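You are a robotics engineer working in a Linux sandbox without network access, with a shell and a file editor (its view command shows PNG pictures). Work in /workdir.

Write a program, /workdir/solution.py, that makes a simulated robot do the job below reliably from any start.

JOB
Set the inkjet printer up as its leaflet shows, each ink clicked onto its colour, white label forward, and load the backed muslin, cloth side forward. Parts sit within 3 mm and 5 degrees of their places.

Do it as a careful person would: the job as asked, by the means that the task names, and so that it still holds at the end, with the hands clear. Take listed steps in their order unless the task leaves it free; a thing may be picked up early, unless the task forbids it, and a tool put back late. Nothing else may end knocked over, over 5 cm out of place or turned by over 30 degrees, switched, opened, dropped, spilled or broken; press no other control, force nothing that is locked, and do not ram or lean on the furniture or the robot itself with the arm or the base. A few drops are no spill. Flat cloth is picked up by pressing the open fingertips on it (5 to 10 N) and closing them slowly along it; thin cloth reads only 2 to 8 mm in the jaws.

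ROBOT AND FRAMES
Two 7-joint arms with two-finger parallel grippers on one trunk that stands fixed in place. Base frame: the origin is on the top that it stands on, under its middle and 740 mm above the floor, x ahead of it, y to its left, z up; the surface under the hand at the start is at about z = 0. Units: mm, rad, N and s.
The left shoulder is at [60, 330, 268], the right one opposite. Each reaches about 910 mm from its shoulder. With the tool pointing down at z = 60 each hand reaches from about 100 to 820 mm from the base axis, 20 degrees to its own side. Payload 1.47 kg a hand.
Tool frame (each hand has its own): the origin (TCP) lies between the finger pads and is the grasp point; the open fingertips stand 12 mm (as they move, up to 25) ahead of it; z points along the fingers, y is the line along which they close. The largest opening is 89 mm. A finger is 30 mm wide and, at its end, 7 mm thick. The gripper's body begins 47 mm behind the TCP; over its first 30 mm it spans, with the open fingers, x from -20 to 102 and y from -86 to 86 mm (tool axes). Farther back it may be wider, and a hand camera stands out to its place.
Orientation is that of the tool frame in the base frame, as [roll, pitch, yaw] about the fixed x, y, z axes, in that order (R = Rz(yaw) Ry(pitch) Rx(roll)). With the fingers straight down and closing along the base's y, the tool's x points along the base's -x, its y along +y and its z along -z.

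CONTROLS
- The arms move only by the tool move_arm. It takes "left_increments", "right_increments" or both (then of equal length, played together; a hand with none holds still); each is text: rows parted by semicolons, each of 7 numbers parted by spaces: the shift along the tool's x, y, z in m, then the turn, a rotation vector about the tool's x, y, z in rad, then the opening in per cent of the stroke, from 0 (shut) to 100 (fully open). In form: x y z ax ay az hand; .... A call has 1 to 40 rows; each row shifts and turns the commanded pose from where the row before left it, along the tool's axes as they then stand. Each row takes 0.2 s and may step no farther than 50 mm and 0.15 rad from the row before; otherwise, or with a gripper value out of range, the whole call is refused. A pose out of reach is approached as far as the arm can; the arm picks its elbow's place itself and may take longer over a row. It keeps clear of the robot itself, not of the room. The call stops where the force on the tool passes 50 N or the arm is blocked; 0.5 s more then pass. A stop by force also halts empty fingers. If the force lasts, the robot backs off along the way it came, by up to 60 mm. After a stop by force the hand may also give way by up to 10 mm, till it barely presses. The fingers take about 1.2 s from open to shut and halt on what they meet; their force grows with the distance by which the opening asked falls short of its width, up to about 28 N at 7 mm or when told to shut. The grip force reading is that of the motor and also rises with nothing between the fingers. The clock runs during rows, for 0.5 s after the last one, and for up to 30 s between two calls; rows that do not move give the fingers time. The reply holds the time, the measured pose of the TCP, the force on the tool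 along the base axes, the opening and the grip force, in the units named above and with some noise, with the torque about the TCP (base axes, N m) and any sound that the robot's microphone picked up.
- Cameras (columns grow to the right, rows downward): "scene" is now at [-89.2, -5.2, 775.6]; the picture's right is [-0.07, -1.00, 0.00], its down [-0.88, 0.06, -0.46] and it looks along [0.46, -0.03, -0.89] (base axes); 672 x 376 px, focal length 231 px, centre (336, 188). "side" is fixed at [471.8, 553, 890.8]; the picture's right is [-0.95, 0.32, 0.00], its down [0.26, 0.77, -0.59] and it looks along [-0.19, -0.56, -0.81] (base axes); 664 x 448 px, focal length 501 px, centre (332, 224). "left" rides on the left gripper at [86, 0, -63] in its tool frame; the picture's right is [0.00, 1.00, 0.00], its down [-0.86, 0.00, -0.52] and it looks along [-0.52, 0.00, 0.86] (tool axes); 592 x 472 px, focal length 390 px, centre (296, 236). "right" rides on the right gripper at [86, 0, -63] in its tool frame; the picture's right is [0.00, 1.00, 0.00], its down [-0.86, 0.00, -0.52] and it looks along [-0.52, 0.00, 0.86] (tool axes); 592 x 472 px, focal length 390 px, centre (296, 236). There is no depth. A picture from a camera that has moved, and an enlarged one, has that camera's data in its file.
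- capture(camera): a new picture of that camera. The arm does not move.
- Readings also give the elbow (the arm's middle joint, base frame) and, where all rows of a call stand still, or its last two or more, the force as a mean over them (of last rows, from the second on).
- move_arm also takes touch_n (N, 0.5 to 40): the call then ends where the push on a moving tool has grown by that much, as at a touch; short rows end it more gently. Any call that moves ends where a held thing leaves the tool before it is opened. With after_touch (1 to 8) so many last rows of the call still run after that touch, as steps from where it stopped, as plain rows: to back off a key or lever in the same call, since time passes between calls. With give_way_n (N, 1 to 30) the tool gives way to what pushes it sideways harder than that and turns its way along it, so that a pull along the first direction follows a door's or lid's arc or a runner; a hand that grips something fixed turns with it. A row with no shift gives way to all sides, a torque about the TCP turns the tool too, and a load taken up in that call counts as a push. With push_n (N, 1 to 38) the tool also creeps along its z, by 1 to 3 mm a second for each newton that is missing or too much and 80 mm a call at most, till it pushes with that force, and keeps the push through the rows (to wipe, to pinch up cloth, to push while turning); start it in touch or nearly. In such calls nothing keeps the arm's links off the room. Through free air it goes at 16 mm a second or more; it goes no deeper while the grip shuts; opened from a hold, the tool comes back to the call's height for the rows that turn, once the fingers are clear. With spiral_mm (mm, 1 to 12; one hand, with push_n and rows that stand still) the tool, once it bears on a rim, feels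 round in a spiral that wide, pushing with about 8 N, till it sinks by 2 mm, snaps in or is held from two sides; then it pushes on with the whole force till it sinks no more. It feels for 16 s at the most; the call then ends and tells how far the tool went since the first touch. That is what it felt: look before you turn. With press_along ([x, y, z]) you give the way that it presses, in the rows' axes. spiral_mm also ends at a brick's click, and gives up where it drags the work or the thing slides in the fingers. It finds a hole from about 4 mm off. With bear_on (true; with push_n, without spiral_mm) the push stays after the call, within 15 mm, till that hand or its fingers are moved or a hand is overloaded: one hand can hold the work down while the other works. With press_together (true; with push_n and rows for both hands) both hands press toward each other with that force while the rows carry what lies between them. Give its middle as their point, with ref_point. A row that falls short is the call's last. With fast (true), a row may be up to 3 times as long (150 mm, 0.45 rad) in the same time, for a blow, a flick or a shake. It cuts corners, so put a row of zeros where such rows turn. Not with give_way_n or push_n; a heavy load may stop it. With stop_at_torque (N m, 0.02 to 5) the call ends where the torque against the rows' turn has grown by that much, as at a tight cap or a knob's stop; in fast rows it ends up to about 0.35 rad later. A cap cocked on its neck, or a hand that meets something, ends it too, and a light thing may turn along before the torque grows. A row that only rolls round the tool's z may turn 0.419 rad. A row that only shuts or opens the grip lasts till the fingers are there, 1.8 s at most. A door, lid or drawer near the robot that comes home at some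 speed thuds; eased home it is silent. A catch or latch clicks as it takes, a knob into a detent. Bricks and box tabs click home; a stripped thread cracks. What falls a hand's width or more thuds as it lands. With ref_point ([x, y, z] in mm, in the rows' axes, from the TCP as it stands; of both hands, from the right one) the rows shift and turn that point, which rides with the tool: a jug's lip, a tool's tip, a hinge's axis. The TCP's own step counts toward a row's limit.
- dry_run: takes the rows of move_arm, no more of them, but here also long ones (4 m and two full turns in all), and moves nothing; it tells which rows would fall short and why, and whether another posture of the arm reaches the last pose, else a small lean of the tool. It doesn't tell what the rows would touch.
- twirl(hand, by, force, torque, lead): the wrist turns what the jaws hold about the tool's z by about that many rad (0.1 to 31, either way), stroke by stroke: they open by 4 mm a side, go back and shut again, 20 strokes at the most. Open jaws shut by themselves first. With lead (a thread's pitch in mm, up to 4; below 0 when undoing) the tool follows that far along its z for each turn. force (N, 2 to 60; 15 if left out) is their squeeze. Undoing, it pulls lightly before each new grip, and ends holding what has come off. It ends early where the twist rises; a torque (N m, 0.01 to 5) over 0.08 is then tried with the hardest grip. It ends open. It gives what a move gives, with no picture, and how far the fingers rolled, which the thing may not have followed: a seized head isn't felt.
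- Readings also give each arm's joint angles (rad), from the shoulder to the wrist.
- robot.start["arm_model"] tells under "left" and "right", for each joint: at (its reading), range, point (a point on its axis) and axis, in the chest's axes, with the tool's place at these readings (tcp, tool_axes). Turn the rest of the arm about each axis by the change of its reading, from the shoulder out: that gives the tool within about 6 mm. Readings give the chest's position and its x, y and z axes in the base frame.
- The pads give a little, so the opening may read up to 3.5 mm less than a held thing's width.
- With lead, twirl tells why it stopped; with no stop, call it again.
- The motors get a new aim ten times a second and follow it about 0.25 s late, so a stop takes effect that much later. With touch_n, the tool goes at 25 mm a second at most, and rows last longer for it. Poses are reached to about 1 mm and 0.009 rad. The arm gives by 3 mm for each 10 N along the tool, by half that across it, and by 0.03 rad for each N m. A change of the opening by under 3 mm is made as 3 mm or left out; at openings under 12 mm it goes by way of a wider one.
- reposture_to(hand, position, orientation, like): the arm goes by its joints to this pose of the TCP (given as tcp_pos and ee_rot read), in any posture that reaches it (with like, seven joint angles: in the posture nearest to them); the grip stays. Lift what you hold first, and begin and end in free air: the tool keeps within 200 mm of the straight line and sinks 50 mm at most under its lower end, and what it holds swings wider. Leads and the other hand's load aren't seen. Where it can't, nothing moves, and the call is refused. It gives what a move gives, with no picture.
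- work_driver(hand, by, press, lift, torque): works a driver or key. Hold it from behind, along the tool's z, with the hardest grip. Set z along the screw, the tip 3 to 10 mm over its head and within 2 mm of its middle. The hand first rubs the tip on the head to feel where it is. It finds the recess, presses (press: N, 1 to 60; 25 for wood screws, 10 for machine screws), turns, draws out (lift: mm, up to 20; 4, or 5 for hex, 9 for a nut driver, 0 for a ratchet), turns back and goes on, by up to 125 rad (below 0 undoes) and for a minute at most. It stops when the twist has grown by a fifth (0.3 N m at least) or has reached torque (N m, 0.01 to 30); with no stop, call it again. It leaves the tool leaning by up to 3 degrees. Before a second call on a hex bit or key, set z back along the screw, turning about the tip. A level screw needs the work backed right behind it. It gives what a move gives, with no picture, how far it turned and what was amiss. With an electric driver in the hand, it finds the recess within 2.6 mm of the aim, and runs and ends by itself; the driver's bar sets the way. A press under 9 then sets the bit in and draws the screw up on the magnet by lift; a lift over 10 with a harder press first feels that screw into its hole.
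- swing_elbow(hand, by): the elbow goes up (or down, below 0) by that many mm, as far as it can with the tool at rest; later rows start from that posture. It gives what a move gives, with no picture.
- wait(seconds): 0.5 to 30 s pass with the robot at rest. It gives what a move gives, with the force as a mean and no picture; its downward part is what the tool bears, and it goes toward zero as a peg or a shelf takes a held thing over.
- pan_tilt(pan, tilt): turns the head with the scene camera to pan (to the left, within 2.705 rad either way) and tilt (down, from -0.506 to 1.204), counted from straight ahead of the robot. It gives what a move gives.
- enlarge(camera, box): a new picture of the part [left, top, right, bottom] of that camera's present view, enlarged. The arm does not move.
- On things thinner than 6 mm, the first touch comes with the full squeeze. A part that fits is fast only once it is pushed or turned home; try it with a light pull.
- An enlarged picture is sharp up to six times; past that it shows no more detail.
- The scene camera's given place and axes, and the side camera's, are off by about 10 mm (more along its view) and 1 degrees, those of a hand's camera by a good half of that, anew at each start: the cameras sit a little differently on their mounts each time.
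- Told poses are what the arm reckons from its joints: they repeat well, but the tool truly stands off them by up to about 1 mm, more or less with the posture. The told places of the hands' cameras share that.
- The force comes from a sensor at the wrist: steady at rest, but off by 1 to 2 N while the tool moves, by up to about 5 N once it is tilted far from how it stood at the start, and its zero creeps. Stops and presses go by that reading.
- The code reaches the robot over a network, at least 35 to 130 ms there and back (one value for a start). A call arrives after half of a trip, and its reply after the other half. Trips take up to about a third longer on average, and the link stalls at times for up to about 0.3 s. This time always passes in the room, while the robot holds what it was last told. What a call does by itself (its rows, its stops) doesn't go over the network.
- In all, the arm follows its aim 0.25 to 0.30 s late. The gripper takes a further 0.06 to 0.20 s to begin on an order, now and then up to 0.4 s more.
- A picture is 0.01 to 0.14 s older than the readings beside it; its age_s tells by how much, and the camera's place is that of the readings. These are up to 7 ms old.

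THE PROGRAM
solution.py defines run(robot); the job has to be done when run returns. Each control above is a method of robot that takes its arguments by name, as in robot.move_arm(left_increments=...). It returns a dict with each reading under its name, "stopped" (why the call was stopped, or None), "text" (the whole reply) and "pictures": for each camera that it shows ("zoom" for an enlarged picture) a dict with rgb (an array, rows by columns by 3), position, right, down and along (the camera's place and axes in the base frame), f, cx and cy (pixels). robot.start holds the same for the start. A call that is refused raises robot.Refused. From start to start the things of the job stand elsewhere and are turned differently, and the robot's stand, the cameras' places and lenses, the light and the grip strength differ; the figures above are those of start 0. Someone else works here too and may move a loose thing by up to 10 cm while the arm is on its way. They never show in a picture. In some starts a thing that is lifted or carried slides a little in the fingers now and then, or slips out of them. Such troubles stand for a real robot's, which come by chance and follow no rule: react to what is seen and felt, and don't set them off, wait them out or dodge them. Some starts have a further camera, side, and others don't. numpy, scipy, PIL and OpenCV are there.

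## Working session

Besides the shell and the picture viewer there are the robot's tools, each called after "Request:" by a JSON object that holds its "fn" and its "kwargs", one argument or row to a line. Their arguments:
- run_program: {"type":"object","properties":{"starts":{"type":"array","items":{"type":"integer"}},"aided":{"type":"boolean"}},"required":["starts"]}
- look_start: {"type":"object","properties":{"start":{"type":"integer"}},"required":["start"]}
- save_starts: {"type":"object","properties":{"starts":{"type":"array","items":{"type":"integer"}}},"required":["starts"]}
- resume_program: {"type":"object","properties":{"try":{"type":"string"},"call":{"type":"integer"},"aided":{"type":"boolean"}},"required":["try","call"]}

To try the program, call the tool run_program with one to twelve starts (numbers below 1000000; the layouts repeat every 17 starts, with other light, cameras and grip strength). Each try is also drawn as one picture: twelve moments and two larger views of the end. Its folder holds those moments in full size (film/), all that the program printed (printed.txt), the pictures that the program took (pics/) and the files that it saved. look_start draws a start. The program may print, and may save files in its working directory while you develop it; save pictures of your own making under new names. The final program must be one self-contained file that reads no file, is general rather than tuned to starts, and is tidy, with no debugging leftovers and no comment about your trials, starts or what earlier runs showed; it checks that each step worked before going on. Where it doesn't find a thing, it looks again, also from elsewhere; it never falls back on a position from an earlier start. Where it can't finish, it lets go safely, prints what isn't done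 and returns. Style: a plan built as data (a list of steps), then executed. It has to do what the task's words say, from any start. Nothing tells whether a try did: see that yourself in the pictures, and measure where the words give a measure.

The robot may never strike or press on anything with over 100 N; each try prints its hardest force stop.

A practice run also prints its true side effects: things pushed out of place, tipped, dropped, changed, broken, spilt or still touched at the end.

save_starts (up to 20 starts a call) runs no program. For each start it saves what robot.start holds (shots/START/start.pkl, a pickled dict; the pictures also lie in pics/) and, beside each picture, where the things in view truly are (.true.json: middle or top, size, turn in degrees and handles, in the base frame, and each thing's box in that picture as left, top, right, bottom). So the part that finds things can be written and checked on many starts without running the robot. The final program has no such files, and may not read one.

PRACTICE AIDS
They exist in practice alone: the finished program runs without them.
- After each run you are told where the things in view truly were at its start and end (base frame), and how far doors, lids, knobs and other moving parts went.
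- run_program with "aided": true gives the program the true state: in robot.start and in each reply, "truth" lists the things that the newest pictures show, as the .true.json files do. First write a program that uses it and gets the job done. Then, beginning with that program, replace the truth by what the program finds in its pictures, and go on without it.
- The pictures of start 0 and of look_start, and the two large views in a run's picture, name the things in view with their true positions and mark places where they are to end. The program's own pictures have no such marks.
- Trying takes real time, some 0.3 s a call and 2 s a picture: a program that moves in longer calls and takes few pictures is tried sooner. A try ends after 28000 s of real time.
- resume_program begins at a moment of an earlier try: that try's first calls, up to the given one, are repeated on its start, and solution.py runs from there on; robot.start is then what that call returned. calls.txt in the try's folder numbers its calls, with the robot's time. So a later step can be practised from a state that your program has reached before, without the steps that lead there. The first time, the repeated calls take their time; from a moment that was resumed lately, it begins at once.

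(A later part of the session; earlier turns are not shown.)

```bash
cd /workdir && cat src/p1* src/p2* src/p3*
```

```text
"""Set up the inkjet printer as its leaflet shows, and load the backed muslin.

Every thing is known by its shape alone. The hand cameras find the shapes, a planner picks grasps
and resting places that fit between them, and each step of PLAN is checked by touch and by sight.
Lengths are in mm; a pose is a 4 x 4 matrix in the base frame unless its name says otherwise.
"""
import contextlib
import itertools
import math
from dataclasses import dataclass, field, replace

import cv2
import numpy as np
from scipy.optimize import linear_sum_assignment
from scipy.spatial import cKDTree
from scipy.spatial.transform import Rotation


class Trouble(Exception):
    """A move or a step did not go as planned."""


# ---------------------------------------------------------------- geometry

def shift(x=0.0, y=0.0, z=0.0):
    result = np.eye(4)
    result[:3, 3] = x, y, z
    return result


def twist(motion):
    """The pose given by a shift and a rotation vector."""
    result = shift(*motion[:3])
    result[:3, :3] = cv2.Rodrigues(np.array(motion[3:], float))[0]
    return result


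def untwist(pose):
    return np.r_[pose[:3, 3], Rotation.from_matrix(pose[:3, :3]).as_rotvec()]


def turn(axis, degrees):
    return twist(np.eye(6)[3 + 'xyz'.index(axis)] * math.radians(degrees))


def inverse(pose):
    return np.linalg.inv(pose)


def carry(pose, points):
    return np.asarray(points, float) @ pose[:3, :3].T + pose[:3, 3]


def apart(first, second):
    """The distance and the angle in degrees between two poses."""
    motion = untwist(inverse(first) @ second)
    return np.linalg.norm(motion[:3]), math.degrees(np.linalg.norm(motion[3:]))


def unit(vectors):
    return vectors / np.maximum(np.linalg.norm(vectors, axis=-1, keepdims=True), 1e-9)


def dot(first, second):
    return (first * second).sum(-1)


def separation(relative, first, second):
    """The widest gaps along the separating axes of pairs of boxes, given by their relative poses and half sizes."""
    r, t = relative[:, :3, :3], relative[:, :3, 3]
    size, i, j = np.abs(r), [1, 2, 0], [2, 0, 1]
    first_faces = np.abs(t) - first - dot(size, second[:, None])
    second_faces = np.abs((t[..., None] * r).sum(1)) - second - (size * first[..., None]).sum(1)
    crossed = (np.abs(t[:, j, None] * r[:, i] - t[:, i, None] * r[:, j])
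               - first[:, i, None] * size[:, j] - first[:, j, None] * size[:, i]
               - second[:, None, i] * size[:, :, j] - second[:, None, j] * size[:, :, i])
    crossed /= np.sqrt(np.maximum(1 - r ** 2, 0.01))
    crossed[size > 0.99] = -np.inf
    return np.c_[first_faces, second_faces, crossed.reshape(-1, 9)].max(1)


class Boxes:
    """A set of boxes, given by their frames and half sizes. Frames may have leading batch axes."""

    def __init__(self, frames, halves):
        self.frames, self.halves = frames, halves

    @classmethod
    def spanning(cls, *spans):
        """Boxes along the axes, each given as (x0, x1, y0, y1, z0, z1)."""
        spans = np.array(spans, float).reshape(-1, 3, 2)
        frames = np.tile(np.eye(4), (len(spans), 1, 1))
        frames[:, :3, 3] = spans.mean(2)
        return cls(frames, np.abs(spans[..., 1] - spans[..., 0]) / 2)

    def __add__(self, other):
        return Boxes(np.concatenate([self.frames, other.frames], -3), np.r_[self.halves, other.halves])

    def at(self, poses):
        return Boxes(poses[..., None, :, :] @ self.frames, self.halves)

    def grown(self, by):
        return Boxes(self.frames, self.halves + by)

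    def _bounds(self):
        frames = self.frames.reshape(-1, 4, 4)
        halves = np.broadcast_to(self.halves, self.frames.shape[:-2] + (3,)).reshape(-1, 3)
        return frames, halves, dot(np.abs(frames[:, :3, :3]), halves[:, None])

    def clearance(self, other, enough=40.0):
        """The least gap to the other boxes for each batch entry; below zero where they overlap."""
        (frames, halves, reach), (other_frames, other_halves, other_reach) = self._bounds(), other._bounds()
        places, other_places = frames[:, :3, 3], other_frames[:, :3, 3]
        gaps, other_low, other_high = np.full(len(frames), enough, float), other_places - other_reach, other_places + other_reach
        for first in range(0, len(frames), 1000):
            part = slice(first, first + 1000)
            low, high = places[part] - reach[part] - enough, places[part] + reach[part] + enough
            near = np.flatnonzero(((other_high > low.min(0)) & (other_low < high.max(0))).all(1))
            a, b = np.nonzero(((other_high[near] > low[:, None]) & (other_low[near] < high[:, None])).all(2))
            relative = inverse(frames[part])[a] @ other_frames[near[b]]
            np.minimum.at(gaps[part], a, separation(relative, halves[part][a], other_halves[near[b]]))
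        return gaps.reshape(self.frames.shape[:-2]).min(-1, initial=enough)

    def hide(self, points, eye):
        """Which of the points cannot be seen from the eye."""
        if not len(points):
            return np.zeros(0, bool)
        middle = points.mean(0)
        spread = np.linalg.norm(points - middle, axis=1).max()
        offsets, ray = self.frames[:, :3, 3] - middle, eye - middle
        nearest = np.clip(offsets @ ray / (ray @ ray), 0, 1)[:, None] * ray
        near = np.linalg.norm(offsets - nearest, axis=1) < spread + np.linalg.norm(self.halves, axis=1)
        frames, halves = self.frames[near], self.halves[near, None] - 0.25
        start = (points - frames[:, None, :3, 3]) @ frames[:, :3, :3]
        way = (eye - points) @ frames[:, :3, :3] + 1e-9
        first, second = (-halves - start) / way, (halves - start) / way
        enters, leaves = np.minimum(first, second).max(2), np.maximum(first, second).min(2)
        return ((enters < leaves) & (leaves > 0) & (enters < 1)).any(0)


NOTHING = Boxes.spanning()


# ---------------------------------------------------------------- arms

HANDS = ('right', 'left')
FULL_GAP = 88.8
DOWN = turn('y', 180)


def tip_reach(gap):
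    """How far the fingertips stand ahead of the tool's origin; they swing on 55 mm links."""
    return math.sqrt(55 ** 2 - (gap / 2 - 8.94) ** 2) - 30.04


def finger_boxes(gap):
    tip, half = tip_reach(gap), gap / 2
    return Boxes.spanning(*[span for s in (-1, 1) for span in (
        (-15, 15, s * half, s * (half + 7), tip - 40, tip),
        (-8, 8, s * (half + 7), s * (half + 13), tip - 40, tip - 10))])


def palm_boxes(gap):
    """The knuckles, the gripper's body and its camera."""
    tip, half = tip_reach(gap), gap / 2
    wide = max(55, min(half + 50, 86))
    knuckles = [(-10, 10, s * half, s * (half + out), tip - 55, tip - back) for s in (-1, 1) for out, back in ((17, 40), (28, 46))]
    return Boxes.spanning(*knuckles,
                          (-10, 10, -wide, wide, -75, tip - 55), (-28, 28, -54, 54, -80, -47),
                          (-39, 39, -54, 54, -150, -80), (-59, -39, -19, 19, -126, -84), (30, 112, -24, 24, -100, -58))


class Arm:
    """The kinematics of one arm, for many postures at once."""

    def __init__(self, start, hand):
        model, chest = start['arm_model'][hand], np.array(start['chest position'])
        self.known = np.array(model['at'])
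        self.low, self.high = np.array(model['range']).T + [[0.04], [-0.04]]
        self.points, self.axes = np.array(model['point']) + chest, unit(np.array(model['axis']))
        self.tool = shift(*(chest + model['tcp']))
        self.tool[:3, :3] = Rotation.from_matrix(np.array(model['tool_axes']).T).as_matrix()
        self.crosses = np.cross(np.eye(3), self.axes[:, None])
        self.foot = self.points[0] * [1, 1, 0]
        self.column = Boxes.spanning((-63, 63, -40, 40, 0, 300), (-40, 40, -63, 63, 0, 300), (-53, 53, -53, 53, 0, 300)
                                     ).at(shift(*self.foot))
        self.shoulder = self.column + Boxes(self.column.frames @ shift(z=125), self.column.halves * [1, 1, 0] + [18, 18, 105])
        self.links = [self._link(*link) for link in ((1, 1, 2, 65), (3, 3, 4, 58), (5, 5, 6, 42))]

    def _link(self, joint, begin, end, radius):
        along = self.points[end] - self.points[begin]
        frame = shift(*(self.points[begin] + along / 2))
        across = unit(np.cross(self.axes[joint], along))
        frame[:3, :3] = np.c_[across, np.cross(unit(along), across), unit(along)]
        return joint, frame, [radius, radius, np.linalg.norm(along) / 2 + 0.7 * radius]

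    def chain(self, joints):
        """How each link is displaced from the model's posture."""
        angles = (joints - self.known)[..., None, None]
        spins = np.eye(3) + np.sin(angles) * self.crosses + (1 - np.cos(angles)) * (self.crosses @ self.crosses)
        links = np.tile(np.eye(4), (len(joints), 7, 1, 1))
        links[..., :3, :3] = spins
        links[..., :3, 3] = self.points - dot(spins, self.points[:, None])
        for k in range(1, 7):
            links[:, k] = links[:, k - 1] @ links[:, k]
        return links

    def outward(self, joints):
        """By how many degrees a posture holds the tool away from the other arm's side."""
        x, y, _ = self.tool_poses(joints[None])[0, :3, 3] - self.foot
        return math.degrees(math.atan2(y * np.sign(self.foot[1]), x))

    def tool_poses(self, joints):
        return self.chain(joints)[:, 6] @ self.tool

    def link_boxes(self, joints, first=0):
        chain, links = self.chain(joints), self.links[first:]
        return Boxes(np.stack([chain[:, joint] @ frame for joint, frame, _ in links], 1),
                     np.array([halves for _, _, halves in links]))

    def _guess(self, goals):
        place = goals[:, :3, 3] - 247 * goals[:, :3, 2] - self.foot
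        joints = np.tile([0, -0.4, 0, 2.3, 0, 1.25, 0], (len(goals), 1))
        joints[:, 0] = self.axes[0, 2] * np.arctan2(place[:, 1], place[:, 0])
        relative = self.tool_poses(joints)[:, :3, :3].transpose(0, 2, 1) @ goals[:, :3, :3]
        roll = np.arctan2(relative[:, 1, 0] - relative[:, 0, 1], relative[:, 0, 0] + relative[:, 1, 1])
        joints[:, 6] = roll * np.sign(self.axes[6] @ self.tool[:3, 2])
        return joints

    def _follow(self, goals, joints, roll='limited'):
        """The postures for the tool poses that lie next to the given ones, and which were reached.

        The last joint is limited to its range, may go round freely, or is held.
        """
        joints = np.array(joints, float)
        low, high = self.low.copy(), self.high.copy()
        if roll == 'free':
            low[6], high[6] = -9, 9
        errors, busy = np.zeros(len(goals)), np.arange(len(goals))
        for step in range(30):
            if not len(busy):
                break
            chain = self.chain(joints[busy])
            tool, goal = chain[:, 6] @ self.tool, goals[busy]
            axes = dot(chain[..., :3, :3], self.axes[:, None])
            pivots = dot(chain[..., :3, :3], self.points[:, None]) + chain[..., :3, 3]
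            jacobian = np.concatenate([np.cross(axes, tool[:, None, :3, 3] - pivots) / 300, axes], 2)
            jacobian[:, 6] *= roll != 'held'
            error = np.c_[(goal - tool)[:, :3, 3] / 300, np.cross(tool[:, :3, :3], goal[:, :3, :3], axis=1).sum(2) / 2]
            errors[busy] = np.abs(goal - tool)[:, :3].max(1).dot([1, 1, 1, 1 / 300])
            pull = joints[busy] * [0, 0, -0.5, 0, 0, 0, 0] * (step < 12 and roll != 'held')
            rest = error - (jacobian * pull[..., None]).sum(1)
            normal = jacobian.transpose(0, 2, 1) @ jacobian + 1e-3 * np.eye(6)
            change = pull + (jacobian @ np.linalg.solve(normal, rest[..., None]))[..., 0]
            largest = np.abs(change).max(1)
            joints[busy] = np.clip(joints[busy] + change / np.maximum(1, largest / 0.4)[:, None], low, high)
            busy = busy[largest > 3e-4]
        joints[:, 6] = (joints[:, 6] + math.pi) % (2 * math.pi) - math.pi
        return joints, errors < 4e-3

    def solve(self, goals, near=None):
        """Elbow-up postures for the tool poses, and which were reached. The elbow swings to spare the last joint."""
        if near is None:
            joints, reached = self._follow(goals, self._guess(goals), 'free')
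        else:
            joints, reached = self._follow(goals, near)
        limit = self.high[6] - 0.05
        over = np.abs(joints[:, 6]) > limit
        joints[:, 6] = np.clip(joints[:, 6], -limit, limit)
        joints[over], reached[over] = self._follow(goals[over], joints[over], 'held')
        return joints, reached

    def strain(self, joints):
        """How awkward the postures are: near a limit, twisted, leaning far back, or with a joint stretched straight."""
        slack = np.minimum(joints - self.low, self.high - joints)
        return (4 * np.maximum(0, 0.3 - slack).sum(1) + 0.5 * np.abs(joints[:, 2]) + 0.2 * np.abs(joints[:, 4])
                + 3 * np.maximum(0, 0.5 - joints[:, 5]) + 2 * np.maximum(0, 0.6 - joints[:, 3]) + 4 * np.maximum(0, -1.25 - joints[:, 1]))


# ---------------------------------------------------------------- shapes

def frame_lines(x0, x1, y0, y1, z, inset=0.0):
    """The four sides of a level rectangle, each stopping short of the corners by the inset."""
    return [((x0 + inset, y, z), (x1 - inset, y, z)) for y in (y0, y1)] + \
           [((x, y0 + inset, z), (x, y1 - inset, z)) for x in (x0, x1)]


def box_lines(x0, x1, y0, y1, z0, z1):
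    return frame_lines(x0, x1, y0, y1, z0) + frame_lines(x0, x1, y0, y1, z1) + \
        [((x, y, z0), (x, y, z1)) for x in (x0, x1) for y in (y0, y1)]


def mirrored(*lines, thickness):
    """Edges of an upright plate, each given as (x0, z0, x1, z1), on both its faces and to both sides of its middle."""
    return [((side * x0, y, z0), (side * x1, y, z1))
            for y in (-thickness / 2, thickness / 2) for side in (-1, 1) for x0, z0, x1, z1 in lines]


def walls(inner, outer, z0, z1):
    """The four boxes between two level rectangles, each given as (x0, x1, y0, y1)."""
    return [(outer[0], inner[0], *outer[2:], z0, z1), (inner[1], outer[1], *outer[2:], z0, z1),
            (*outer[:2], outer[2], inner[2], z0, z1), (*outer[:2], inner[3], outer[3], z0, z1)]


def centred(x, y, half_x, half_y):
    return x - half_x, x + half_x, y - half_y, y + half_y


def patch(x0, x1, y0, y1, z0, z1):
    """Sample points spread over a flat piece of surface."""
    axes = [np.linspace(a, b, 1 if a == b else 4) for a, b in ((x0, x1), (y0, y1), (z0, z1))]
    return np.array(list(itertools.product(*axes)))


@dataclass(eq=False)
class Grip:
    """The tool's pose in a thing's axes, and how wide the thing is there. A makeshift grip is one for tight spots."""
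    pose: np.ndarray
    width: float
    makeshift: bool = False

    def opening(self, margin):
        return max(self.width + (min(margin, 5.5) if self.makeshift and self.width > 12 else margin), 14)


def pinch(tip, across, width, leans=(0,)):
    """The grips with the fingertips at a point, closing along an axis and leaning about it."""
    frame = shift(*tip) @ {'x': turn('z', 90), 'y': np.eye(4), 'z': turn('x', 90)}[across]
    return [Grip(frame @ turn('y', 180 + lean) @ turn('z', flip) @ shift(z=-tip_reach(width)), width)
            for lean in leans for flip in (0, 180)]


def box_grips(halves, axes, depths=(8,)):
    """Grips on a box from all round, with the fingertips so far past its middle but short of its far sides."""
    grips = []
    for depth, across, lean in itertools.product(depths, axes, range(0, 360, 15)):
        side, _, ahead = pinch((0, 0, 0), across, 0, [lean])[0].pose[:3, :3].T.round(6)
        tip = np.sign(ahead) * np.minimum(depth * np.abs(ahead), np.array(halves) - 2.5 - 15 * np.abs(side))
        grips += pinch(tip, across, 2 * halves['xyz'.index(across)], [lean])
    return grips


def makeshift_grips(span, axes, bites, leans=range(0, 360, 15)):
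    """Grips all round the edges and corners of a box, with the fingertips reaching so far onto its faces."""
    low, high = np.reshape(span, (3, 2)).T
    grips = []
    for across, lean in itertools.product(axes, leans):
        axis, frame = 'xyz'.index(across), pinch((0, 0, 0), across, 0, [lean])[0].pose[:3, :3]
        face = np.array(list(itertools.product(*(
            [(low[k] + high[k]) / 2] if k == axis else np.linspace(low[k], high[k], 25) for k in range(3))))) @ frame
        for side, bite in itertools.product(np.linspace(face[:, 0].min() + 1, face[:, 0].max() - 1, 7), bites):
            strip = face[np.abs(face[:, 0] - side) < 14]
            tip = min(strip[:, 2].min() + bite, strip[:, 2].max() - 2.5)
            if np.ptp(strip[strip[:, 2] <= max(tip, strip[:, 2].min()), 0]) > 10:
                grips += pinch(frame @ [side, face[0, 1], tip], across, high[axis] - low[axis], [lean])
    return [replace(grip, makeshift=True) for grip in grips]


@dataclass(eq=False)
class Shape:
    """A kind of thing, in its own axes.

    spans are the boxes that it fills, and lines and rods the edges that a camera sees of it. It can lie
    in any of the rests. Its outline is alike in all the ways; each of the marks tells those apart by two
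    patches and the colour weights in which the first exceeds the second; no mark tells the idle turns apart. It is put in its place with one
    of the seating grips, and may be stood on any of its sides with those or the other grips. Edges are
    sampled at the spacing, and none counts for more than say samples. A fit is doubted below the sure score.
    """
    spans: list
    lines: list
    rods: list = ()
    rests: list = (np.eye(4),)
    ways: list = (np.eye(4),)
    marks: list = ()
    idle_turns: list = (np.eye(4),)
    seating_grips: list = ()
    other_grips: list = ()
    sides: list = (np.eye(4),)
    leans: list = ()
    period: int = 180
    spacing: float = 3.0
    say: int = 1000
    sure: float = 0.65
    outline_depth: float = 13.0
    on_tray: list = ()
    mistakes: list = (np.eye(4),)

    def __post_init__(self):
        self.solid = Boxes.spanning(*self.spans)
        self.seating_grips, self.other_grips = self._graspable(self.seating_grips), self._graspable(self.other_grips)
        self.grips = self.seating_grips + self.other_grips
        self.corners = np.array([corner for span in self.spans
                                 for corner in itertools.product(span[0:2], span[2:4], span[4:6])], float)
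        self.radius = np.linalg.norm(self.corners, axis=1).max()

    def _graspable(self, grips):
        """The grips in which the thing leaves room for the gripper's body."""
        return [grip for grip in grips if not grip.makeshift or palm_boxes(grip.width).at(grip.pose).clearance(self.solid) > 3]

    def height(self, pose):
        """How far above its lowest point the thing's origin is."""
        return -(self.corners @ pose[2, :3]).min()

    def segments(self, eye):
        """The two ends of each edge as seen from the eye."""
        lines = list(self.lines)
        facing = unit(eye * [0, 1, 1])
        across = np.cross([1, 0, 0], facing)
        for x0, x1, radius, ends in self.rods:
            lines += [((x0, 0, 0) + s * radius * across, (x1, 0, 0) + s * radius * across) for s in (-1, 1)]
            arc = radius * np.array([math.cos(a) * facing + math.sin(a) * across for a in (-0.9, -0.3, 0.3, 0.9)])
            lines += [((x, 0, 0) + a, (x, 0, 0) + b) for x in ends for a, b in zip(arc, arc[1:])]
        return np.array(lines, float)

    def edges(self, eye):
        """Points along the edges as seen from the eye, their directions and the line that each lies on."""
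        begin, end = self.segments(eye).transpose(1, 0, 2)
        counts = np.maximum(1, np.round(np.linalg.norm(end - begin, axis=1) / self.spacing)).astype(int)
        owner = np.repeat(np.arange(len(counts)), counts)
        share = np.concatenate([(np.arange(n) + 1) / (n + 1) for n in counts])[:, None]
        return begin[owner] + share * (end - begin)[owner], unit(end - begin)[owner], owner


EITHER_END = (np.eye(4), turn('z', 180))
ALL_SIDES = [turn('y', angle) for angle in (0, 90, -90, 180)] + [turn('x', 90), turn('x', -90)]
BRIGHTER, WARMER, GREENER = np.array([1, 1, 1]) / 3, np.array([1, 0, -1]), np.array([-1, 2, -1])
SLOTS = (-45, -27, -9, 9, 27, 45)
CAVITY, RECESS = (-109.7, 109.7, -81.8, 47.6), (-114, 114, -86, 52)
CARRIAGE, SOCKET = centred(-35, -36, 59.2, 28.3), centred(72, -36, 21.7, 26.7)
SHEET_SLOT, SUPPORT_SLOT = centred(0, 64, 56.4, 4.1), centred(0, 84, 47.7, 4.4)
BEARING = ((15.2, 2.3, 74), (22, 5, 62), (28.8, 2.3, 74))
TRAY_FLOOR = 6

PRINTER = Shape(
    spans=walls(RECESS, (-145, 145, -97.5, 55), 0, 95) + walls(CAVITY, RECESS, 0, 91) + [(*CAVITY, 0, 34)]
    + walls(SHEET_SLOT, (-145, 145, 54, 75), 0, 95) + [(*SHEET_SLOT, 0, 50)]
    + walls(SUPPORT_SLOT, (-145, 145, 74, 97.5), 0, 95) + [(*SUPPORT_SLOT, 0, 68)]
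    + walls(centred(-35, -36, 56, 25), CARRIAGE, 34, 49) + walls(centred(72, -36, 18.5, 23.5), SOCKET, 34, 54)
    + [(*centred(x, y, 3.1, half), 34, top) for x in (-82, 82) for y, half, top in BEARING] + [(-110, 110, -6, 0, 42, 48)],
    lines=frame_lines(-145, 145, -97.5, 97.5, 95, 18) + frame_lines(*RECESS, 95) + frame_lines(*CAVITY, 91)
    + frame_lines(*SHEET_SLOT, 95) + frame_lines(*SUPPORT_SLOT, 95)
    + frame_lines(*CARRIAGE, 49) + frame_lines(*SOCKET, 54),
    period=360, spacing=6,
    mistakes=[shift(y=y) @ turn('z', 180) for y in (0, -34)] + [shift(x, y) for x, y in ((-4, 0), (4, 0), (0, -4), (0, 4))])

TRAY = Shape(
    spans=[(-125, 125, -140, 140, 0, TRAY_FLOOR)] + walls((-121, 121, -136, 136), (-125, 125, -140, 140), 0, 8.5),
    lines=frame_lines(-125.3, 125.3, -140.3, 140.3, 8.5) + frame_lines(-125.3, 125.3, -140.3, 140.3, 0)
    + frame_lines(-120.7, 120.7, -135.7, 135.7, 8.5),
    spacing=12, outline_depth=3,
    mistakes=[mistake for s in (-1, 1) for mistake in (shift(5 * s), shift(y=5 * s), turn('z', 2 * s))])

ROLLER = Shape(
    spans=[(-106, 106, -2.8, 2.8, -2.8, 2.8), (-102, -94, -8, 8, -8, 8)]
    + [(x - 12, x + 12, -6.3, 6.3, -6.3, 6.3) for x in (-42, 0, 42)],
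    lines=[],
    rods=[(x - 12, x + 12, 9, (x - 12, x + 12)) for x in (-42, 0, 42)]
    + [(-92, -56, 4, ()), (-28, -14, 4, ()), (14, 28, 4, ()), (56, 106, 4, (106,)), (-102, -94, 11.5, (-102, -94))],
    ways=EITHER_END, marks=[(patch(-100, -96, -3, 3, 9, 9), patch(96, 100, -1, 1, 3, 3), WARMER)],
    idle_turns=[turn('x', angle) for angle in range(0, 360, 3)],
    seating_grips=pinch((0, 0, -6.5), 'y', 17.6) + [
        replace(grip, pose=turn('x', roll) @ grip.pose, makeshift=True) for roll in (0, -20, 20) for x in range(-60, 61, 20)
        for lean in range(-45, 46, 15) for grip in pinch((x, 0, -5.5 + 0.1 * abs(lean)), 'y', 17.6, [lean])],
    other_grips=[grip for x in (-42, 0, 42) for grip in pinch((x, 0, -1.5), 'y', 17.6, (-20, 20))],
    period=360, sure=0.6, outline_depth=16, on_tray=[(0, 105, 22)],
    mistakes=[shift(x) @ end for x in (0, -42, 42) for end in EITHER_END])

PAD = Shape(
    spans=[(-18, 18, -23, 23, -22, 22)],
    lines=box_lines(-17.85, 17.85, -22.85, 22.85, -22, 21.9)
    + [((-12, y + side, 22.2), (12, y + side, 22.2)) for y in range(-14, 15, 7) for side in (-2.05, 2.05)],
    rests=[np.eye(4), turn('y', 90)],
    ways=[turn('x', angle) for angle in range(0, 360, 90)],
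    marks=[(patch(-9, 9, -14, 7, 22.3, 22.3), patch(-9, 9, -10.5, 10.5, 22.3, 22.3), BRIGHTER)],
    seating_grips=pinch((0, 0, 4), 'x', 36) + pinch((0, 0, 4), 'y', 46) + pinch((0, 0, 7), 'x', 36, (-15, 15)),
    other_grips=box_grips((18, 23, 22), 'xyz', (8, -2)) + makeshift_grips((-18, 18, -23, 23, -22, 22), 'xyz', (12,)),
    sides=ALL_SIDES)

HEAD = Shape(
    spans=walls((-53.5, 53.5, -22.5, 22.5), (-55.5, 55.5, -24.5, 24.5), -11, 10.5)
    + [(-55.5, 55.5, -24.5, 24.5, -11, -6)] + [(x + 7.5, x + 10.5, -22, 22, -11, 6.6) for x in SLOTS[:-1]],
    lines=box_lines(-55.5, 55.5, -24.5, 24.5, -11, 10.5)
    + [((x + side, -20, 6.6), (x + side, 20, 6.6)) for x in SLOTS[:-1] for side in (7.5, 10.5)],
    ways=[*EITHER_END, turn('x', 180), turn('y', 180)],
    marks=[(patch(x - 3, x + 3, -14, 0, -5.5, -5.5), patch(-x - 3, -x + 3, -14, 0, -5.5, -5.5), WARMER) for x in SLOTS[3:]],
    seating_grips=[grip for x in (0, -18, 18) for grip in pinch((x, 0, 2.8), 'y', 49)],
    other_grips=box_grips((55.5, 24.5, 10.5), 'yz') + makeshift_grips((-55.5, 55.5, -24.5, 24.5, -11, 10.5), 'yz', (10, 16)),
    sides=ALL_SIDES,
    mistakes=[shift(x) for x in (0, -18, 18)])

LABEL, BESIDE_LABEL = patch(-3.5, 3.5, -14, -8.5, 20.3, 20.3), patch(-3.5, 3.5, -3, 3, 20.3, 20.3)
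CARTRIDGE = Shape(
    spans=[(-7, 7, -21, 21, -20, 20)],
    lines=box_lines(-7, 7, -21, 21, -20, 20),
    rests=[np.eye(4), turn('y', 90)],
    ways=[turn('x', angle) @ end for angle in range(0, 360, 90) for end in EITHER_END],
    marks=[(LABEL, BESIDE_LABEL, BRIGHTER)],
    seating_grips=pinch((0, 0, 12), 'x', 14),
    other_grips=box_grips((7, 21, 20), 'xyz') + makeshift_grips((-7, 7, -21, 21, -20, 20), 'xyz', (8, 14)),
    sides=ALL_SIDES, sure=0.5)
LABELLED_CARTRIDGE = Shape(CARTRIDGE.spans, frame_lines(-5.5, 5.5, -19, -5.9, 20.3) + [
    (begin, end) for begin, end in box_lines(-7, 7, -20.87, 20.87, -19.87, 19.87) if end[1] > 0 or begin[2] < 0])

COVER = Shape(
    spans=[(-113.7, 113.7, -68.6, 68.6, -9.5, -6.5), (-28, 28, -7, 7, -7, 8.7)],
    lines=frame_lines(-113.7, 113.7, -68.6, 68.6, -7) + frame_lines(-28, 28, -6, 6, 8.5, 3),
    seating_grips=pinch((0, 0, -3.5), 'y', 14) + pinch((0, 0, -1), 'y', 14, (-12, 12)) + pinch((0, 0, 1), 'y', 14, (-20, 20))
    + makeshift_grips((-28, 28, -7, 7, -7, 8.7), 'y', (12,), range(-45, 46, 15)),
    spacing=5, sure=0.72, outline_depth=17, on_tray=[(0, -58, 15.5)], mistakes=[shift(x, y) for x in (0, -6, 6) for y in (0, -6, 6)])

ON_RACK = list(itertools.product((0, -8, 8), (0, -5, 5, -10, 10)))
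SUPPORT = Shape(
    spans=[(-60, 60, -1.8, 1.8, -22.5, 52.5), (-45, 45, -1.8, 1.8, -52.5, -22.5)],
    lines=mirrored((0, 52.5, 46, 52.5), (60, -22, 60, 38), thickness=3.6),
    seating_grips=pinch((0, 0, 34), 'y', 3.6) + pinch((42, 0, 36), 'y', 3.6, (30, 45)) + pinch((-42, 0, 36), 'y', 3.6, (-30, -45))
    + makeshift_grips((-56, 56, -1.8, 1.8, -22.5, 48.5), 'y', (16,), range(-90, 91, 15)),
    rests=(), sides=(), spacing=4, on_tray=[(x, 105 + y, 58.5) for x, y in ON_RACK])

SHEET = Shape(
    spans=[(-52.5, 52.5, -0.65, 0.65, -74, 74)],
    lines=[((-52.5, 0, 74), (52.5, 0, 74))] + [((x, 0, -44), (x, 0, 74)) for x in (-52.5, 52.5)],
    ways=EITHER_END, marks=[(patch(-40, 40, -1, -1, 45, 66), patch(-40, 40, 1, 1, 45, 66), 5 * GREENER)],
    idle_turns=[np.eye(4), turn('y', 180)],
    leans=[shift(z=-74) @ turn('x', angle) @ shift(z=74) for angle in (0, -2, 2, -4, 4)],
    seating_grips=pinch((0, 0, 57), 'y', 1.3) + makeshift_grips((-52.5, 52.5, -0.65, 0.65, -74, 74), 'y', (12, 20)),
    rests=(), sides=(), spacing=5, on_tray=[(x, 55 + y, 80) for x, y in ON_RACK])

FALLEN = {
    COVER: Shape(COVER.spans, box_lines(-113.7, 113.7, -68.6, 68.6, -9.4, -6.6) + box_lines(-28, 28, -6.8, 6.8, -6.5, 8.5), spacing=5),
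    SUPPORT: Shape(SUPPORT.spans, SUPPORT.lines + mirrored((0, -52.5, 45, -52.5), (45, -52.5, 45, -22.5), thickness=3.6), spacing=4),
    SHEET: Shape(SHEET.spans, box_lines(-52.5, 52.5, -0.5, 0.5, -74, 74), spacing=5)}
```

```bash
cd /workdir && cat src/p4*
```

```text
# ---------------------------------------------------------------- pictures

LEVEL, TIPPED = (8, 8, 3, 0.003, 0.003, 0.15), (8, 8, 6, 0.15, 0.15, 0.15)


def camera_frame(data):
    result = shift(*data['position'])
    result[:3, :3] = Rotation.from_matrix(np.array([data['right'], data['down'], data['along']]).T).as_matrix()
    return result


def sample(image, where):
    where = np.asarray(where, np.float32)
    return cv2.remap(image, where[..., 0], where[..., 1], cv2.INTER_LINEAR, borderMode=cv2.BORDER_REPLICATE)


@dataclass
class Camera:
    """Where a camera is said to sit on its tool, and how far it truly sits from there."""
    seat: np.ndarray
    offset: np.ndarray = field(default_factory=lambda: np.eye(4))


class Picture:
    def __init__(self, data, camera, screens):
        self.camera, self.screens, self.told = camera, screens, camera_frame(data)
        self.focal, self.middle = data['f'], np.array([data['cx'], data['cy']]) - 0.5
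        self.rgb = cv2.GaussianBlur(np.asarray(data['rgb'], np.float32), (0, 0), 0.7)
        self.size = np.array(self.rgb.shape[1::-1])

    @property
    def frame(self):
        return self.told @ self.camera.offset

    @property
    def eye(self):
        return self.frame[:3, 3]

    def project(self, points):
        local = carry(inverse(self.frame), points)
        return self.focal * local[..., :2] / np.maximum(local[..., 2:], 1) + self.middle

    def sees(self, points, solids=NOTHING):
        pixels = self.project(points)
        seen = ((pixels > 4) & (pixels < self.size - 5)).all(1)
        seen[seen] = ~(solids + self.screens).hide(points[seen], self.eye)
        return seen

    def colours(self, points):
        return sample(self.rgb, self.project(points)[None])[0]

    def plan_view(self, grid, height, solids=NOTHING):
        """The picture as a map of a level plane, and where that map is valid."""
        points = np.dstack([grid, np.full(grid.shape[:2], height)])
        coarse = points[::6, ::6]
        valid = self.sees(coarse.reshape(-1, 3), solids).reshape(coarse.shape[:2]).astype(np.uint8)
        valid = cv2.erode(valid.repeat(6, 0).repeat(6, 1), np.ones((5, 5), np.uint8))
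        return sample(self.rgb, self.project(points)), valid[:len(grid), :grid.shape[1]].astype(np.float32)

    def find_edges(self, points, directions, reach):
        """Search across model edges for picture edges: where they are, their normals and their contrast."""
        pixels = self.project(points)
        along = unit(self.project(points + directions) - pixels)
        normals = along[:, ::-1] * [1, -1]
        steps = np.arange(-reach - 1.5, reach + 1.51, 0.5)
        lines = pixels[:, None] + normals[:, None] * steps[:, None]
        profile = sum(sample(self.rgb, lines + k * along[:, None]) for k in (-2, -1, 0, 1, 2)) / 5
        slope = np.linalg.norm(profile[:, 2:] - profile[:, :-2], axis=2)
        before, here, after = slope[:, :-2], slope[:, 1:-1], slope[:, 2:]
        contrast = here / (1.5 + 0.02 * profile[:, 2:-2].mean(2))
        merit = np.where((here > before) & (here >= after), np.sqrt(np.minimum(contrast, 9)), 0)
        merit *= np.exp(-(steps[2:-2] / (0.9 * reach)) ** 2)
        best = np.arange(len(points)), merit.argmax(1)
        before, here, after = before[best], here[best], after[best]
        offset = steps[2:-2][best[1]] + np.clip((before - after) / np.minimum(before - 2 * here + after, -1e-6), -1, 1) / 4
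        return pixels + normals * offset[:, None], normals, contrast[best] * (merit[best] > 0)


def visible_edges(shape, pose, picture, solids):
    points, directions, owner = shape.edges(carry(inverse(pose), picture.eye))
    seen = picture.sees(carry(pose, points), solids + shape.solid.at(pose))
    seen &= np.abs(dot(unit(carry(inverse(pose), picture.eye) - points), directions)) < 0.95
    return points[seen], directions[seen], owner[seen]


def match_edges(shape, pose, picture, solids, reach):
    points, directions, owner = visible_edges(shape, pose, picture, solids)
    if len(points) < 6:
        return None
    scale = picture.focal / np.linalg.norm(picture.eye - pose[:3, 3])
    shares = np.minimum(1, shape.say / np.bincount(owner)[owner])
    return (points, shares, *picture.find_edges(carry(pose, points), directions @ pose[:3, :3].T, max(reach * scale, 1.5)))


def fit(shape, pose, pictures, solids, spread=LEVEL, axes=None, reaches=(5, 3, 1.5, 1), camera=None, glimpses=None):
    """Move a shape, by about the spread along and about the axes, until its edges lie on the pictures' edges.

    With a camera given, the way that it sits on its tool is found along with the pose. The edges are
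    then matched where each picture by itself showed the thing: at its glimpse, a pose in camera axes.
    """
    pivot = shift(*pose[:3, 3])
    if axes is not None:
        pivot[:3, :3] = axes[:3, :3]
    local = inverse(pivot) @ pose
    spreads = np.r_[spread, (15, 15, 15, 0.02, 0.02, 0.02) if camera else np.full(6, 1e-9)]
    state = np.r_[np.zeros(6), untwist(camera.offset) if camera else np.zeros(6)]
    for reach in reaches:
        matches = [match_edges(shape, picture.frame @ glimpses[k], picture, solids, 1) if glimpses else
                   match_edges(shape, pose, picture, solids, reach) for k, picture in enumerate(pictures)]
        matches = [(picture, *match) for picture, match in zip(pictures, matches) if match]
        for _ in range(3 if matches else 0):
            normal, pull = np.diag(spreads ** -2.0), state * spreads ** -2.0
            for picture, points, shares, found, normals, contrast in matches:
                world, frame = carry(pose, points), picture.frame
                ahead = carry(inverse(frame), world)
                miss = dot(picture.project(world) - found, normals)
                slope = np.c_[normals, -dot(normals, ahead[:, :2]) / ahead[:, 2]] * picture.focal / ahead[:, 2:]
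                push = slope @ frame[:3, :3].T
                rows = np.c_[push @ pivot[:3, :3], np.cross(world - pose[:3, 3], push) @ pivot[:3, :3],
                             -slope, -np.cross(ahead, slope)]
                tolerance = np.maximum(0.25 * reach * picture.focal / ahead[:, 2], 0.5)
                weight = 0.5 * shares * (contrast > 0.8) * np.minimum(contrast / 3, 1) / (1 + (miss / tolerance) ** 2)
                normal += rows.T @ (rows * weight[:, None])
                pull += rows.T @ (miss * weight)
            state -= np.linalg.solve(normal * np.outer(spreads, spreads), pull * spreads) * spreads
            pose = pivot @ twist(state[:6]) @ local
            if camera:
                camera.offset = twist(state[6:])
    return pose


def agreement(shape, pose, pictures, solids, slack=0.6):
    """The share of the shape's visible edges that the pictures show within the slack, from 0 to 1."""
    votes, total = 0, 12
    for picture in pictures:
        match = match_edges(shape, pose, picture, solids, 2 * slack)
        if match:
            points, shares, found, normals, contrast = match
            allowed = max(slack * picture.focal / np.linalg.norm(picture.eye - pose[:3, 3]), 0.9)
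            miss = dot(picture.project(carry(pose, points)) - found, normals)
            votes += (shares * np.clip(contrast - 0.6, 0, 1) / (1 + (miss / allowed) ** 4)).sum()
            total += shares.sum()
    return votes / total


def typical(values):
    """The median of the values that are known, or NaN."""
    known = [value for value in values if not np.isnan(value).any()]
    return np.median(known, 0) if known else math.nan


def shown_part(points, pose, eye, solids):
    """The points of a patch that an eye has a fair view of; none where that is the smaller part."""
    normal, points = pose[:3, np.ptp(points, axis=0).argmin()], carry(pose, points)
    seen = ~solids.hide(points, eye)
    return points[seen & (seen.mean() > 0.45) & (abs(unit(eye - points[0]) @ normal) > 0.25)]


def patch_colours(points, pose, pictures, solids):
    """The logarithm of a patch's colour in each picture, NaN where it does not show."""
    result = np.full((len(pictures), 3), math.nan)
    for k, picture in enumerate(pictures):
        shown = shown_part(points, pose, picture.eye, solids)
        shown = shown[picture.sees(shown)]
        if len(shown) > 4:
            result[k] = np.log(np.median(picture.colours(shown), 0) + 8)
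    return result


def mark_strength(shape, pose, pictures, solids):
    """How plainly the shape's marks show where this pose has them, NaN where they are out of sight."""
    strengths, solids = [], solids + shape.solid.at(pose)
    for *patches, weights in shape.marks:
        first, second = (patch_colours(points, pose, pictures, solids) @ weights for points in patches)
        strengths.append(typical(first - second))
        if math.isnan(strengths[-1]) and not weights.sum():
            strengths[-1] = typical(first) - typical(second)
    return typical(strengths)


class EdgeMap:
    """The edges that the pictures agree on at each height over an area, for finding outlines in it."""
    BINS = 12

    def __init__(self, pictures, area, cell, solids=NOTHING):
        self.pictures, self.cell, self.solids, self.layers = pictures, cell, solids, {}
        self.grid = np.dstack(np.meshgrid(np.arange(*area[:2], cell), np.arange(*area[2:], cell)))

    def layer(self, height):
        if height not in self.layers:
            total, views = np.zeros((self.BINS,) + self.grid.shape[:2], np.float32), 0.15
            for picture in self.pictures:
                image, valid = picture.plan_view(self.grid, height, self.solids)
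                if valid.any():
                    image = cv2.GaussianBlur(np.log(image + 30), (0, 0), 0.7)
                    gx, gy = cv2.Sobel(image, -1, 1, 0, scale=1 / 8), cv2.Sobel(image, -1, 0, 1, scale=1 / 8)
                    xx, yy, xy = (cv2.GaussianBlur(dot(a, b), (0, 0), 0.8) for a, b in ((gx, gx), (gy, gy), (gx, gy)))
                    power = xx + yy + np.float32(0.035 ** 2)
                    for k in range(self.BINS):
                        angle = 2 * math.pi * k / self.BINS
                        total[k] += valid * np.maximum(((yy - xx) * math.cos(angle) - 2 * xy * math.sin(angle)) / power, 0) ** 2
                    views = views + valid
            self.layers[height] = total / views
        return self.layers[height]

    def search(self, shape, rest, height, count):
        """Where the shape's outline from above, with its origin at that height, matches best: scores and poses."""
        above = carry(inverse(rest), [0, 0, 1e5])
        points, directions, owner = shape.edges(above)
        shown = ~shape.solid.hide(points, above)
        points, directions = carry(rest, points), carry(rest, directions)
        shown &= (np.abs(directions[:, 2]) < 0.5) & (points[:, 2] > points[:, 2].max() - shape.outline_depth)
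        shown &= np.arange(len(points)) % max(1, shown.sum() // 45) == 0
        points, directions, owner = points[shown], directions[shown], owner[shown]
        reach = np.linalg.norm(points[:, :2], axis=1).max()
        pad, (rows, columns) = int(reach / self.cell) + 2, self.grid.shape[:2]
        levels = [int(6 * round((height + z) / 6)) for z in points[:, 2]]
        maps = {z: np.pad(self.layer(z), ((0, 0), (pad, pad), (pad, pad))) for z in set(levels)}
        best, best_yaw = np.zeros((2, rows, columns), np.float32)
        for yaw in np.arange(0, shape.period, math.degrees(2 * self.cell / reach)):
            cells = np.round(carry(turn('z', yaw), points)[:, :2] / self.cell).astype(int) + pad
            bins = np.round((np.degrees(np.arctan2(directions[:, 1], directions[:, 0])) + yaw) * self.BINS / 180)
            score = np.zeros_like(best)
            for line in np.unique(owner):
                members = np.flatnonzero(owner == line)
                score += np.sqrt(len(members) * sum(
                    maps[levels[k]][int(bins[k]) % self.BINS, cells[k, 1]:, cells[k, 0]:][:rows, :columns] for k in members))
            best_yaw[score > best] = yaw
            best = np.maximum(best, score)
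        peaks = np.argwhere((best == cv2.dilate(best, np.ones((7, 7), np.uint8))) & (best > 0.3 * len(points)))
        peaks = peaks[np.argsort(-best[tuple(peaks.T)])[:count]]
        return [(best[r, c] / len(points), shift(*self.grid[r, c], height) @ turn('z', best_yaw[r, c]) @ rest) for r, c in peaks]


def straight_edges(picture):
    """The sharp straight edges in a picture, as the rays through their two ends."""
    shades, detector, ends = np.log(picture.rgb + 30), cv2.createLineSegmentDetector(scale=1.0, quant=1.0), []
    for weights in (BRIGHTER, WARMER, GREENER):
        channel = 120 * shades @ weights
        found = detector.detect(np.clip(channel - (channel.min() + channel.max()) / 2 + 128, 0, 255).astype(np.uint8))[0]
        ends += [] if found is None else [pair for pair in found.reshape(-1, 2, 2) if math.dist(*pair) > 10]
    rays = np.dstack([(np.array(ends) - picture.middle) / picture.focal, np.ones((len(ends), 2))]) @ picture.frame[:3, :3].T
    contrasts = [picture.find_edges(picture.eye + 300 * (rays[:, 0] + share * (rays[:, 1] - rays[:, 0])),
                                    unit(rays[:, 1] - rays[:, 0]), 1.5)[2] for share in (0.2, 0.5, 0.8)]
    return unit(rays[np.median(contrasts, 0) > 1.2])


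def overlap(first, second):
    """The share of their joint length that edges between pairs of rays have in common."""
    along = np.diff(second, axis=1)
    first, second = np.sort(dot(first, along)), dot(second, along)
    return (np.minimum(first, second)[:, 1] - np.maximum(first, second)[:, 0]) / np.ptp(np.c_[first, second], axis=1)


def floating_edges(pictures, area, solids):
    """The straight edges over an area that several pictures agree on and that stand clear of all that is known, best first."""
    views = [(picture.eye, rays, unit(np.cross(rays[:, 0], rays[:, 1])))
             for picture, rays in zip(pictures, map(straight_edges, pictures))]
    low, high, found = (area[0], area[2], -5), (area[1], area[3], 200), []
    for eye, rays, planes in views:
        others, lines, owners = [view for view in views if view[0] is not eye], [], []
        for other_eye, other_rays, other_planes in others:
            depths = other_planes @ (other_eye - eye) / (rays @ other_planes.T + 1e-9)
            own, other = np.nonzero((np.abs(depths - 450) < 350).all(1) & (np.abs(planes @ other_planes.T) < 0.99))
            ends = eye + depths[own, :, other][..., None] * rays[own]
            kept = ((ends > low) & (ends < high)).all((1, 2))
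            kept[kept] = overlap(unit(ends[kept] - other_eye), other_rays[other[kept]]) > 0.4
            lines, owners = [*lines, ends[kept]], [*owners, own[kept]]
        lines, owners = np.concatenate(lines), np.concatenate(owners)
        shares = np.zeros((len(others), len(lines)))
        for share, (other_eye, other_rays, other_planes) in zip(shares, others):
            seen = unit(lines - other_eye)
            for first in range(0, len(lines), 2000):
                line, other = np.nonzero(np.abs(seen[first:first + 2000, 0] @ other_planes.T) < 0.006)
                miss = np.abs(dot(seen[first + line], other_planes[other, None])).max(1)
                np.maximum.at(share, first + line, overlap(seen[first + line], other_rays[other]) / (1 + (miss / 0.004) ** 4))
        order = np.argsort(-shares.sum(0))
        found += [(shares[:, k].sum(), lines[k]) for k in order[np.unique(owners[order], return_index=True)[1]]]
    lines = np.reshape([line for support, line in sorted(found, key=lambda pair: -pair[0]) if support > 1.3], (-1, 2, 3))
    probes = np.reshape([shift(*point) for line in lines for point in np.linspace(*line, 5)[1:4]], (-1, 3, 4, 4))
    gaps = Boxes.spanning([0] * 6).at(probes).clearance(solids, 6)
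    return lines[(gaps.max(1) > 3.5) & (gaps.min(1) > -2.5)]


def line_frame(begin, end):
    """A pose at the beginning of a line with its x along it."""
    result, along = shift(*begin), unit(end - begin)
    across = unit(np.cross(along, np.eye(3)[np.abs(along).argmin()]))
    result[:3, :3] = np.c_[along, across, np.cross(along, across)]
    return result


def poses_along(shape, lines):
    """Poses that lay an edge of the shape on one of the lines, first those that lay most of its edges on others."""
    if not len(lines):
        return []
    above = np.array([0, 0, 1e3])
    own = [ends for line in shape.segments(above) if math.dist(*line) > 12 for ends in (line, line[::-1])]
    points, directions, _ = shape.edges(above)
    points, directions = points[::len(points) // 50 + 1], directions[::len(points) // 50 + 1]
    rolls = [turn('x', angle) for angle in np.arange(0, 360, 150 / np.median(np.ptp(shape.corners, axis=0)))]
    lengths = np.repeat([math.dist(*ends) for ends in own], len(rolls))
    laid = (np.array(rolls) @ inverse(np.array([line_frame(*ends) for ends in own]))[:, None]).reshape(-1, 4, 4)
    directions, points = directions @ laid[:, :3, :3].transpose(0, 2, 1), points @ laid[:, :3, :3].transpose(0, 2, 1) + laid[:, None, :3, 3]
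    cloud = np.array([(*point, *unit(line[1] - line[0])) for line in lines for point in np.linspace(*line, int(math.dist(*line) / 2) + 2)])
    low = cloud[:, :3].min(0) - 8
    cells = np.stack(np.meshgrid(*map(np.arange, low, cloud[:, :3].max(0) + 8, [2.5] * 3), indexing='ij'), -1)
    distance, nearest = cKDTree(cloud[:, :3]).query(cells, distance_upper_bound=5)
    field = (np.r_[cloud[:, 3:], [(0, 0, 0)]][nearest] / (1 + (distance[..., None] / 5) ** 4)).astype(np.float32)
    found = []
    for line in [line for line in lines if math.dist(*line) < lengths.max() + 8][:120]:
        chosen = np.flatnonzero(lengths > math.dist(*line) - 8)
        for frame in (line_frame(*line), line_frame(*line[::-1])):
            places = np.clip(((carry(frame, points[chosen]) - low) / 2.5).round().astype(int), 0, np.array(field.shape[:3]) - 1)
            scores = (dot(field[tuple(np.moveaxis(places, -1, 0))] @ frame[:3, :3], directions[chosen]) ** 4).mean(1)
            found.append((scores.max(), frame @ laid[chosen[scores.argmax()]]))
    return [pose for _, pose in sorted(found, key=lambda pair: -pair[0])]


def glimpse_printer(picture, area):
    """Where one picture shows the printer, without trusting the camera's place: how well, and the pose."""
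    edges, found = EdgeMap([picture], area, 4.0), [(0.0, None)]
    for height, flip in itertools.product((-12, 0, 12), (0, 180)):
        for _, guess in edges.search(PRINTER, np.eye(4), height, 1):
            pose = fit(PRINTER, guess @ turn('z', flip), [picture], NOTHING, (15, 15, 15, 0.03, 0.03, 0.1),
                       reaches=(7, 4, 2.5, 1.5, 1))
            shown = len(visible_edges(PRINTER, pose, picture, NOTHING)[0])
            found.append((agreement(PRINTER, pose, [picture], NOTHING) * min(1, shown / 330), pose))
    return max(found, key=lambda pair: pair[0])


def upright(pose, height):
    return shift(*pose[:2, 3], height) @ turn('z', math.degrees(math.atan2(pose[1, 0], pose[0, 0])))


def calibrate(pictures, area):
    """Find how a camera sits on its tool from its pictures of the printer; give the printer's pose."""
    sightings = [(picture, *glimpse_printer(picture, area)) for picture in pictures]
    sightings = sorted((s for s in sightings if s[1] > 0.6), key=lambda s: -s[1])
    sightings = [s for s in sightings if apart(s[2], sightings[0][2])[1] < 10]
    if len(sightings) < 3:
        return None
    return fit(PRINTER, upright(sightings[0][2], 0), [s[0] for s in sightings], NOTHING, (30, 30, 1e-3, 1e-4, 1e-4, 0.1),
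               reaches=(100, 20, 8, 4), camera=pictures[0].camera, glimpses=[inverse(s[0].frame) @ s[2] for s in sightings])
```

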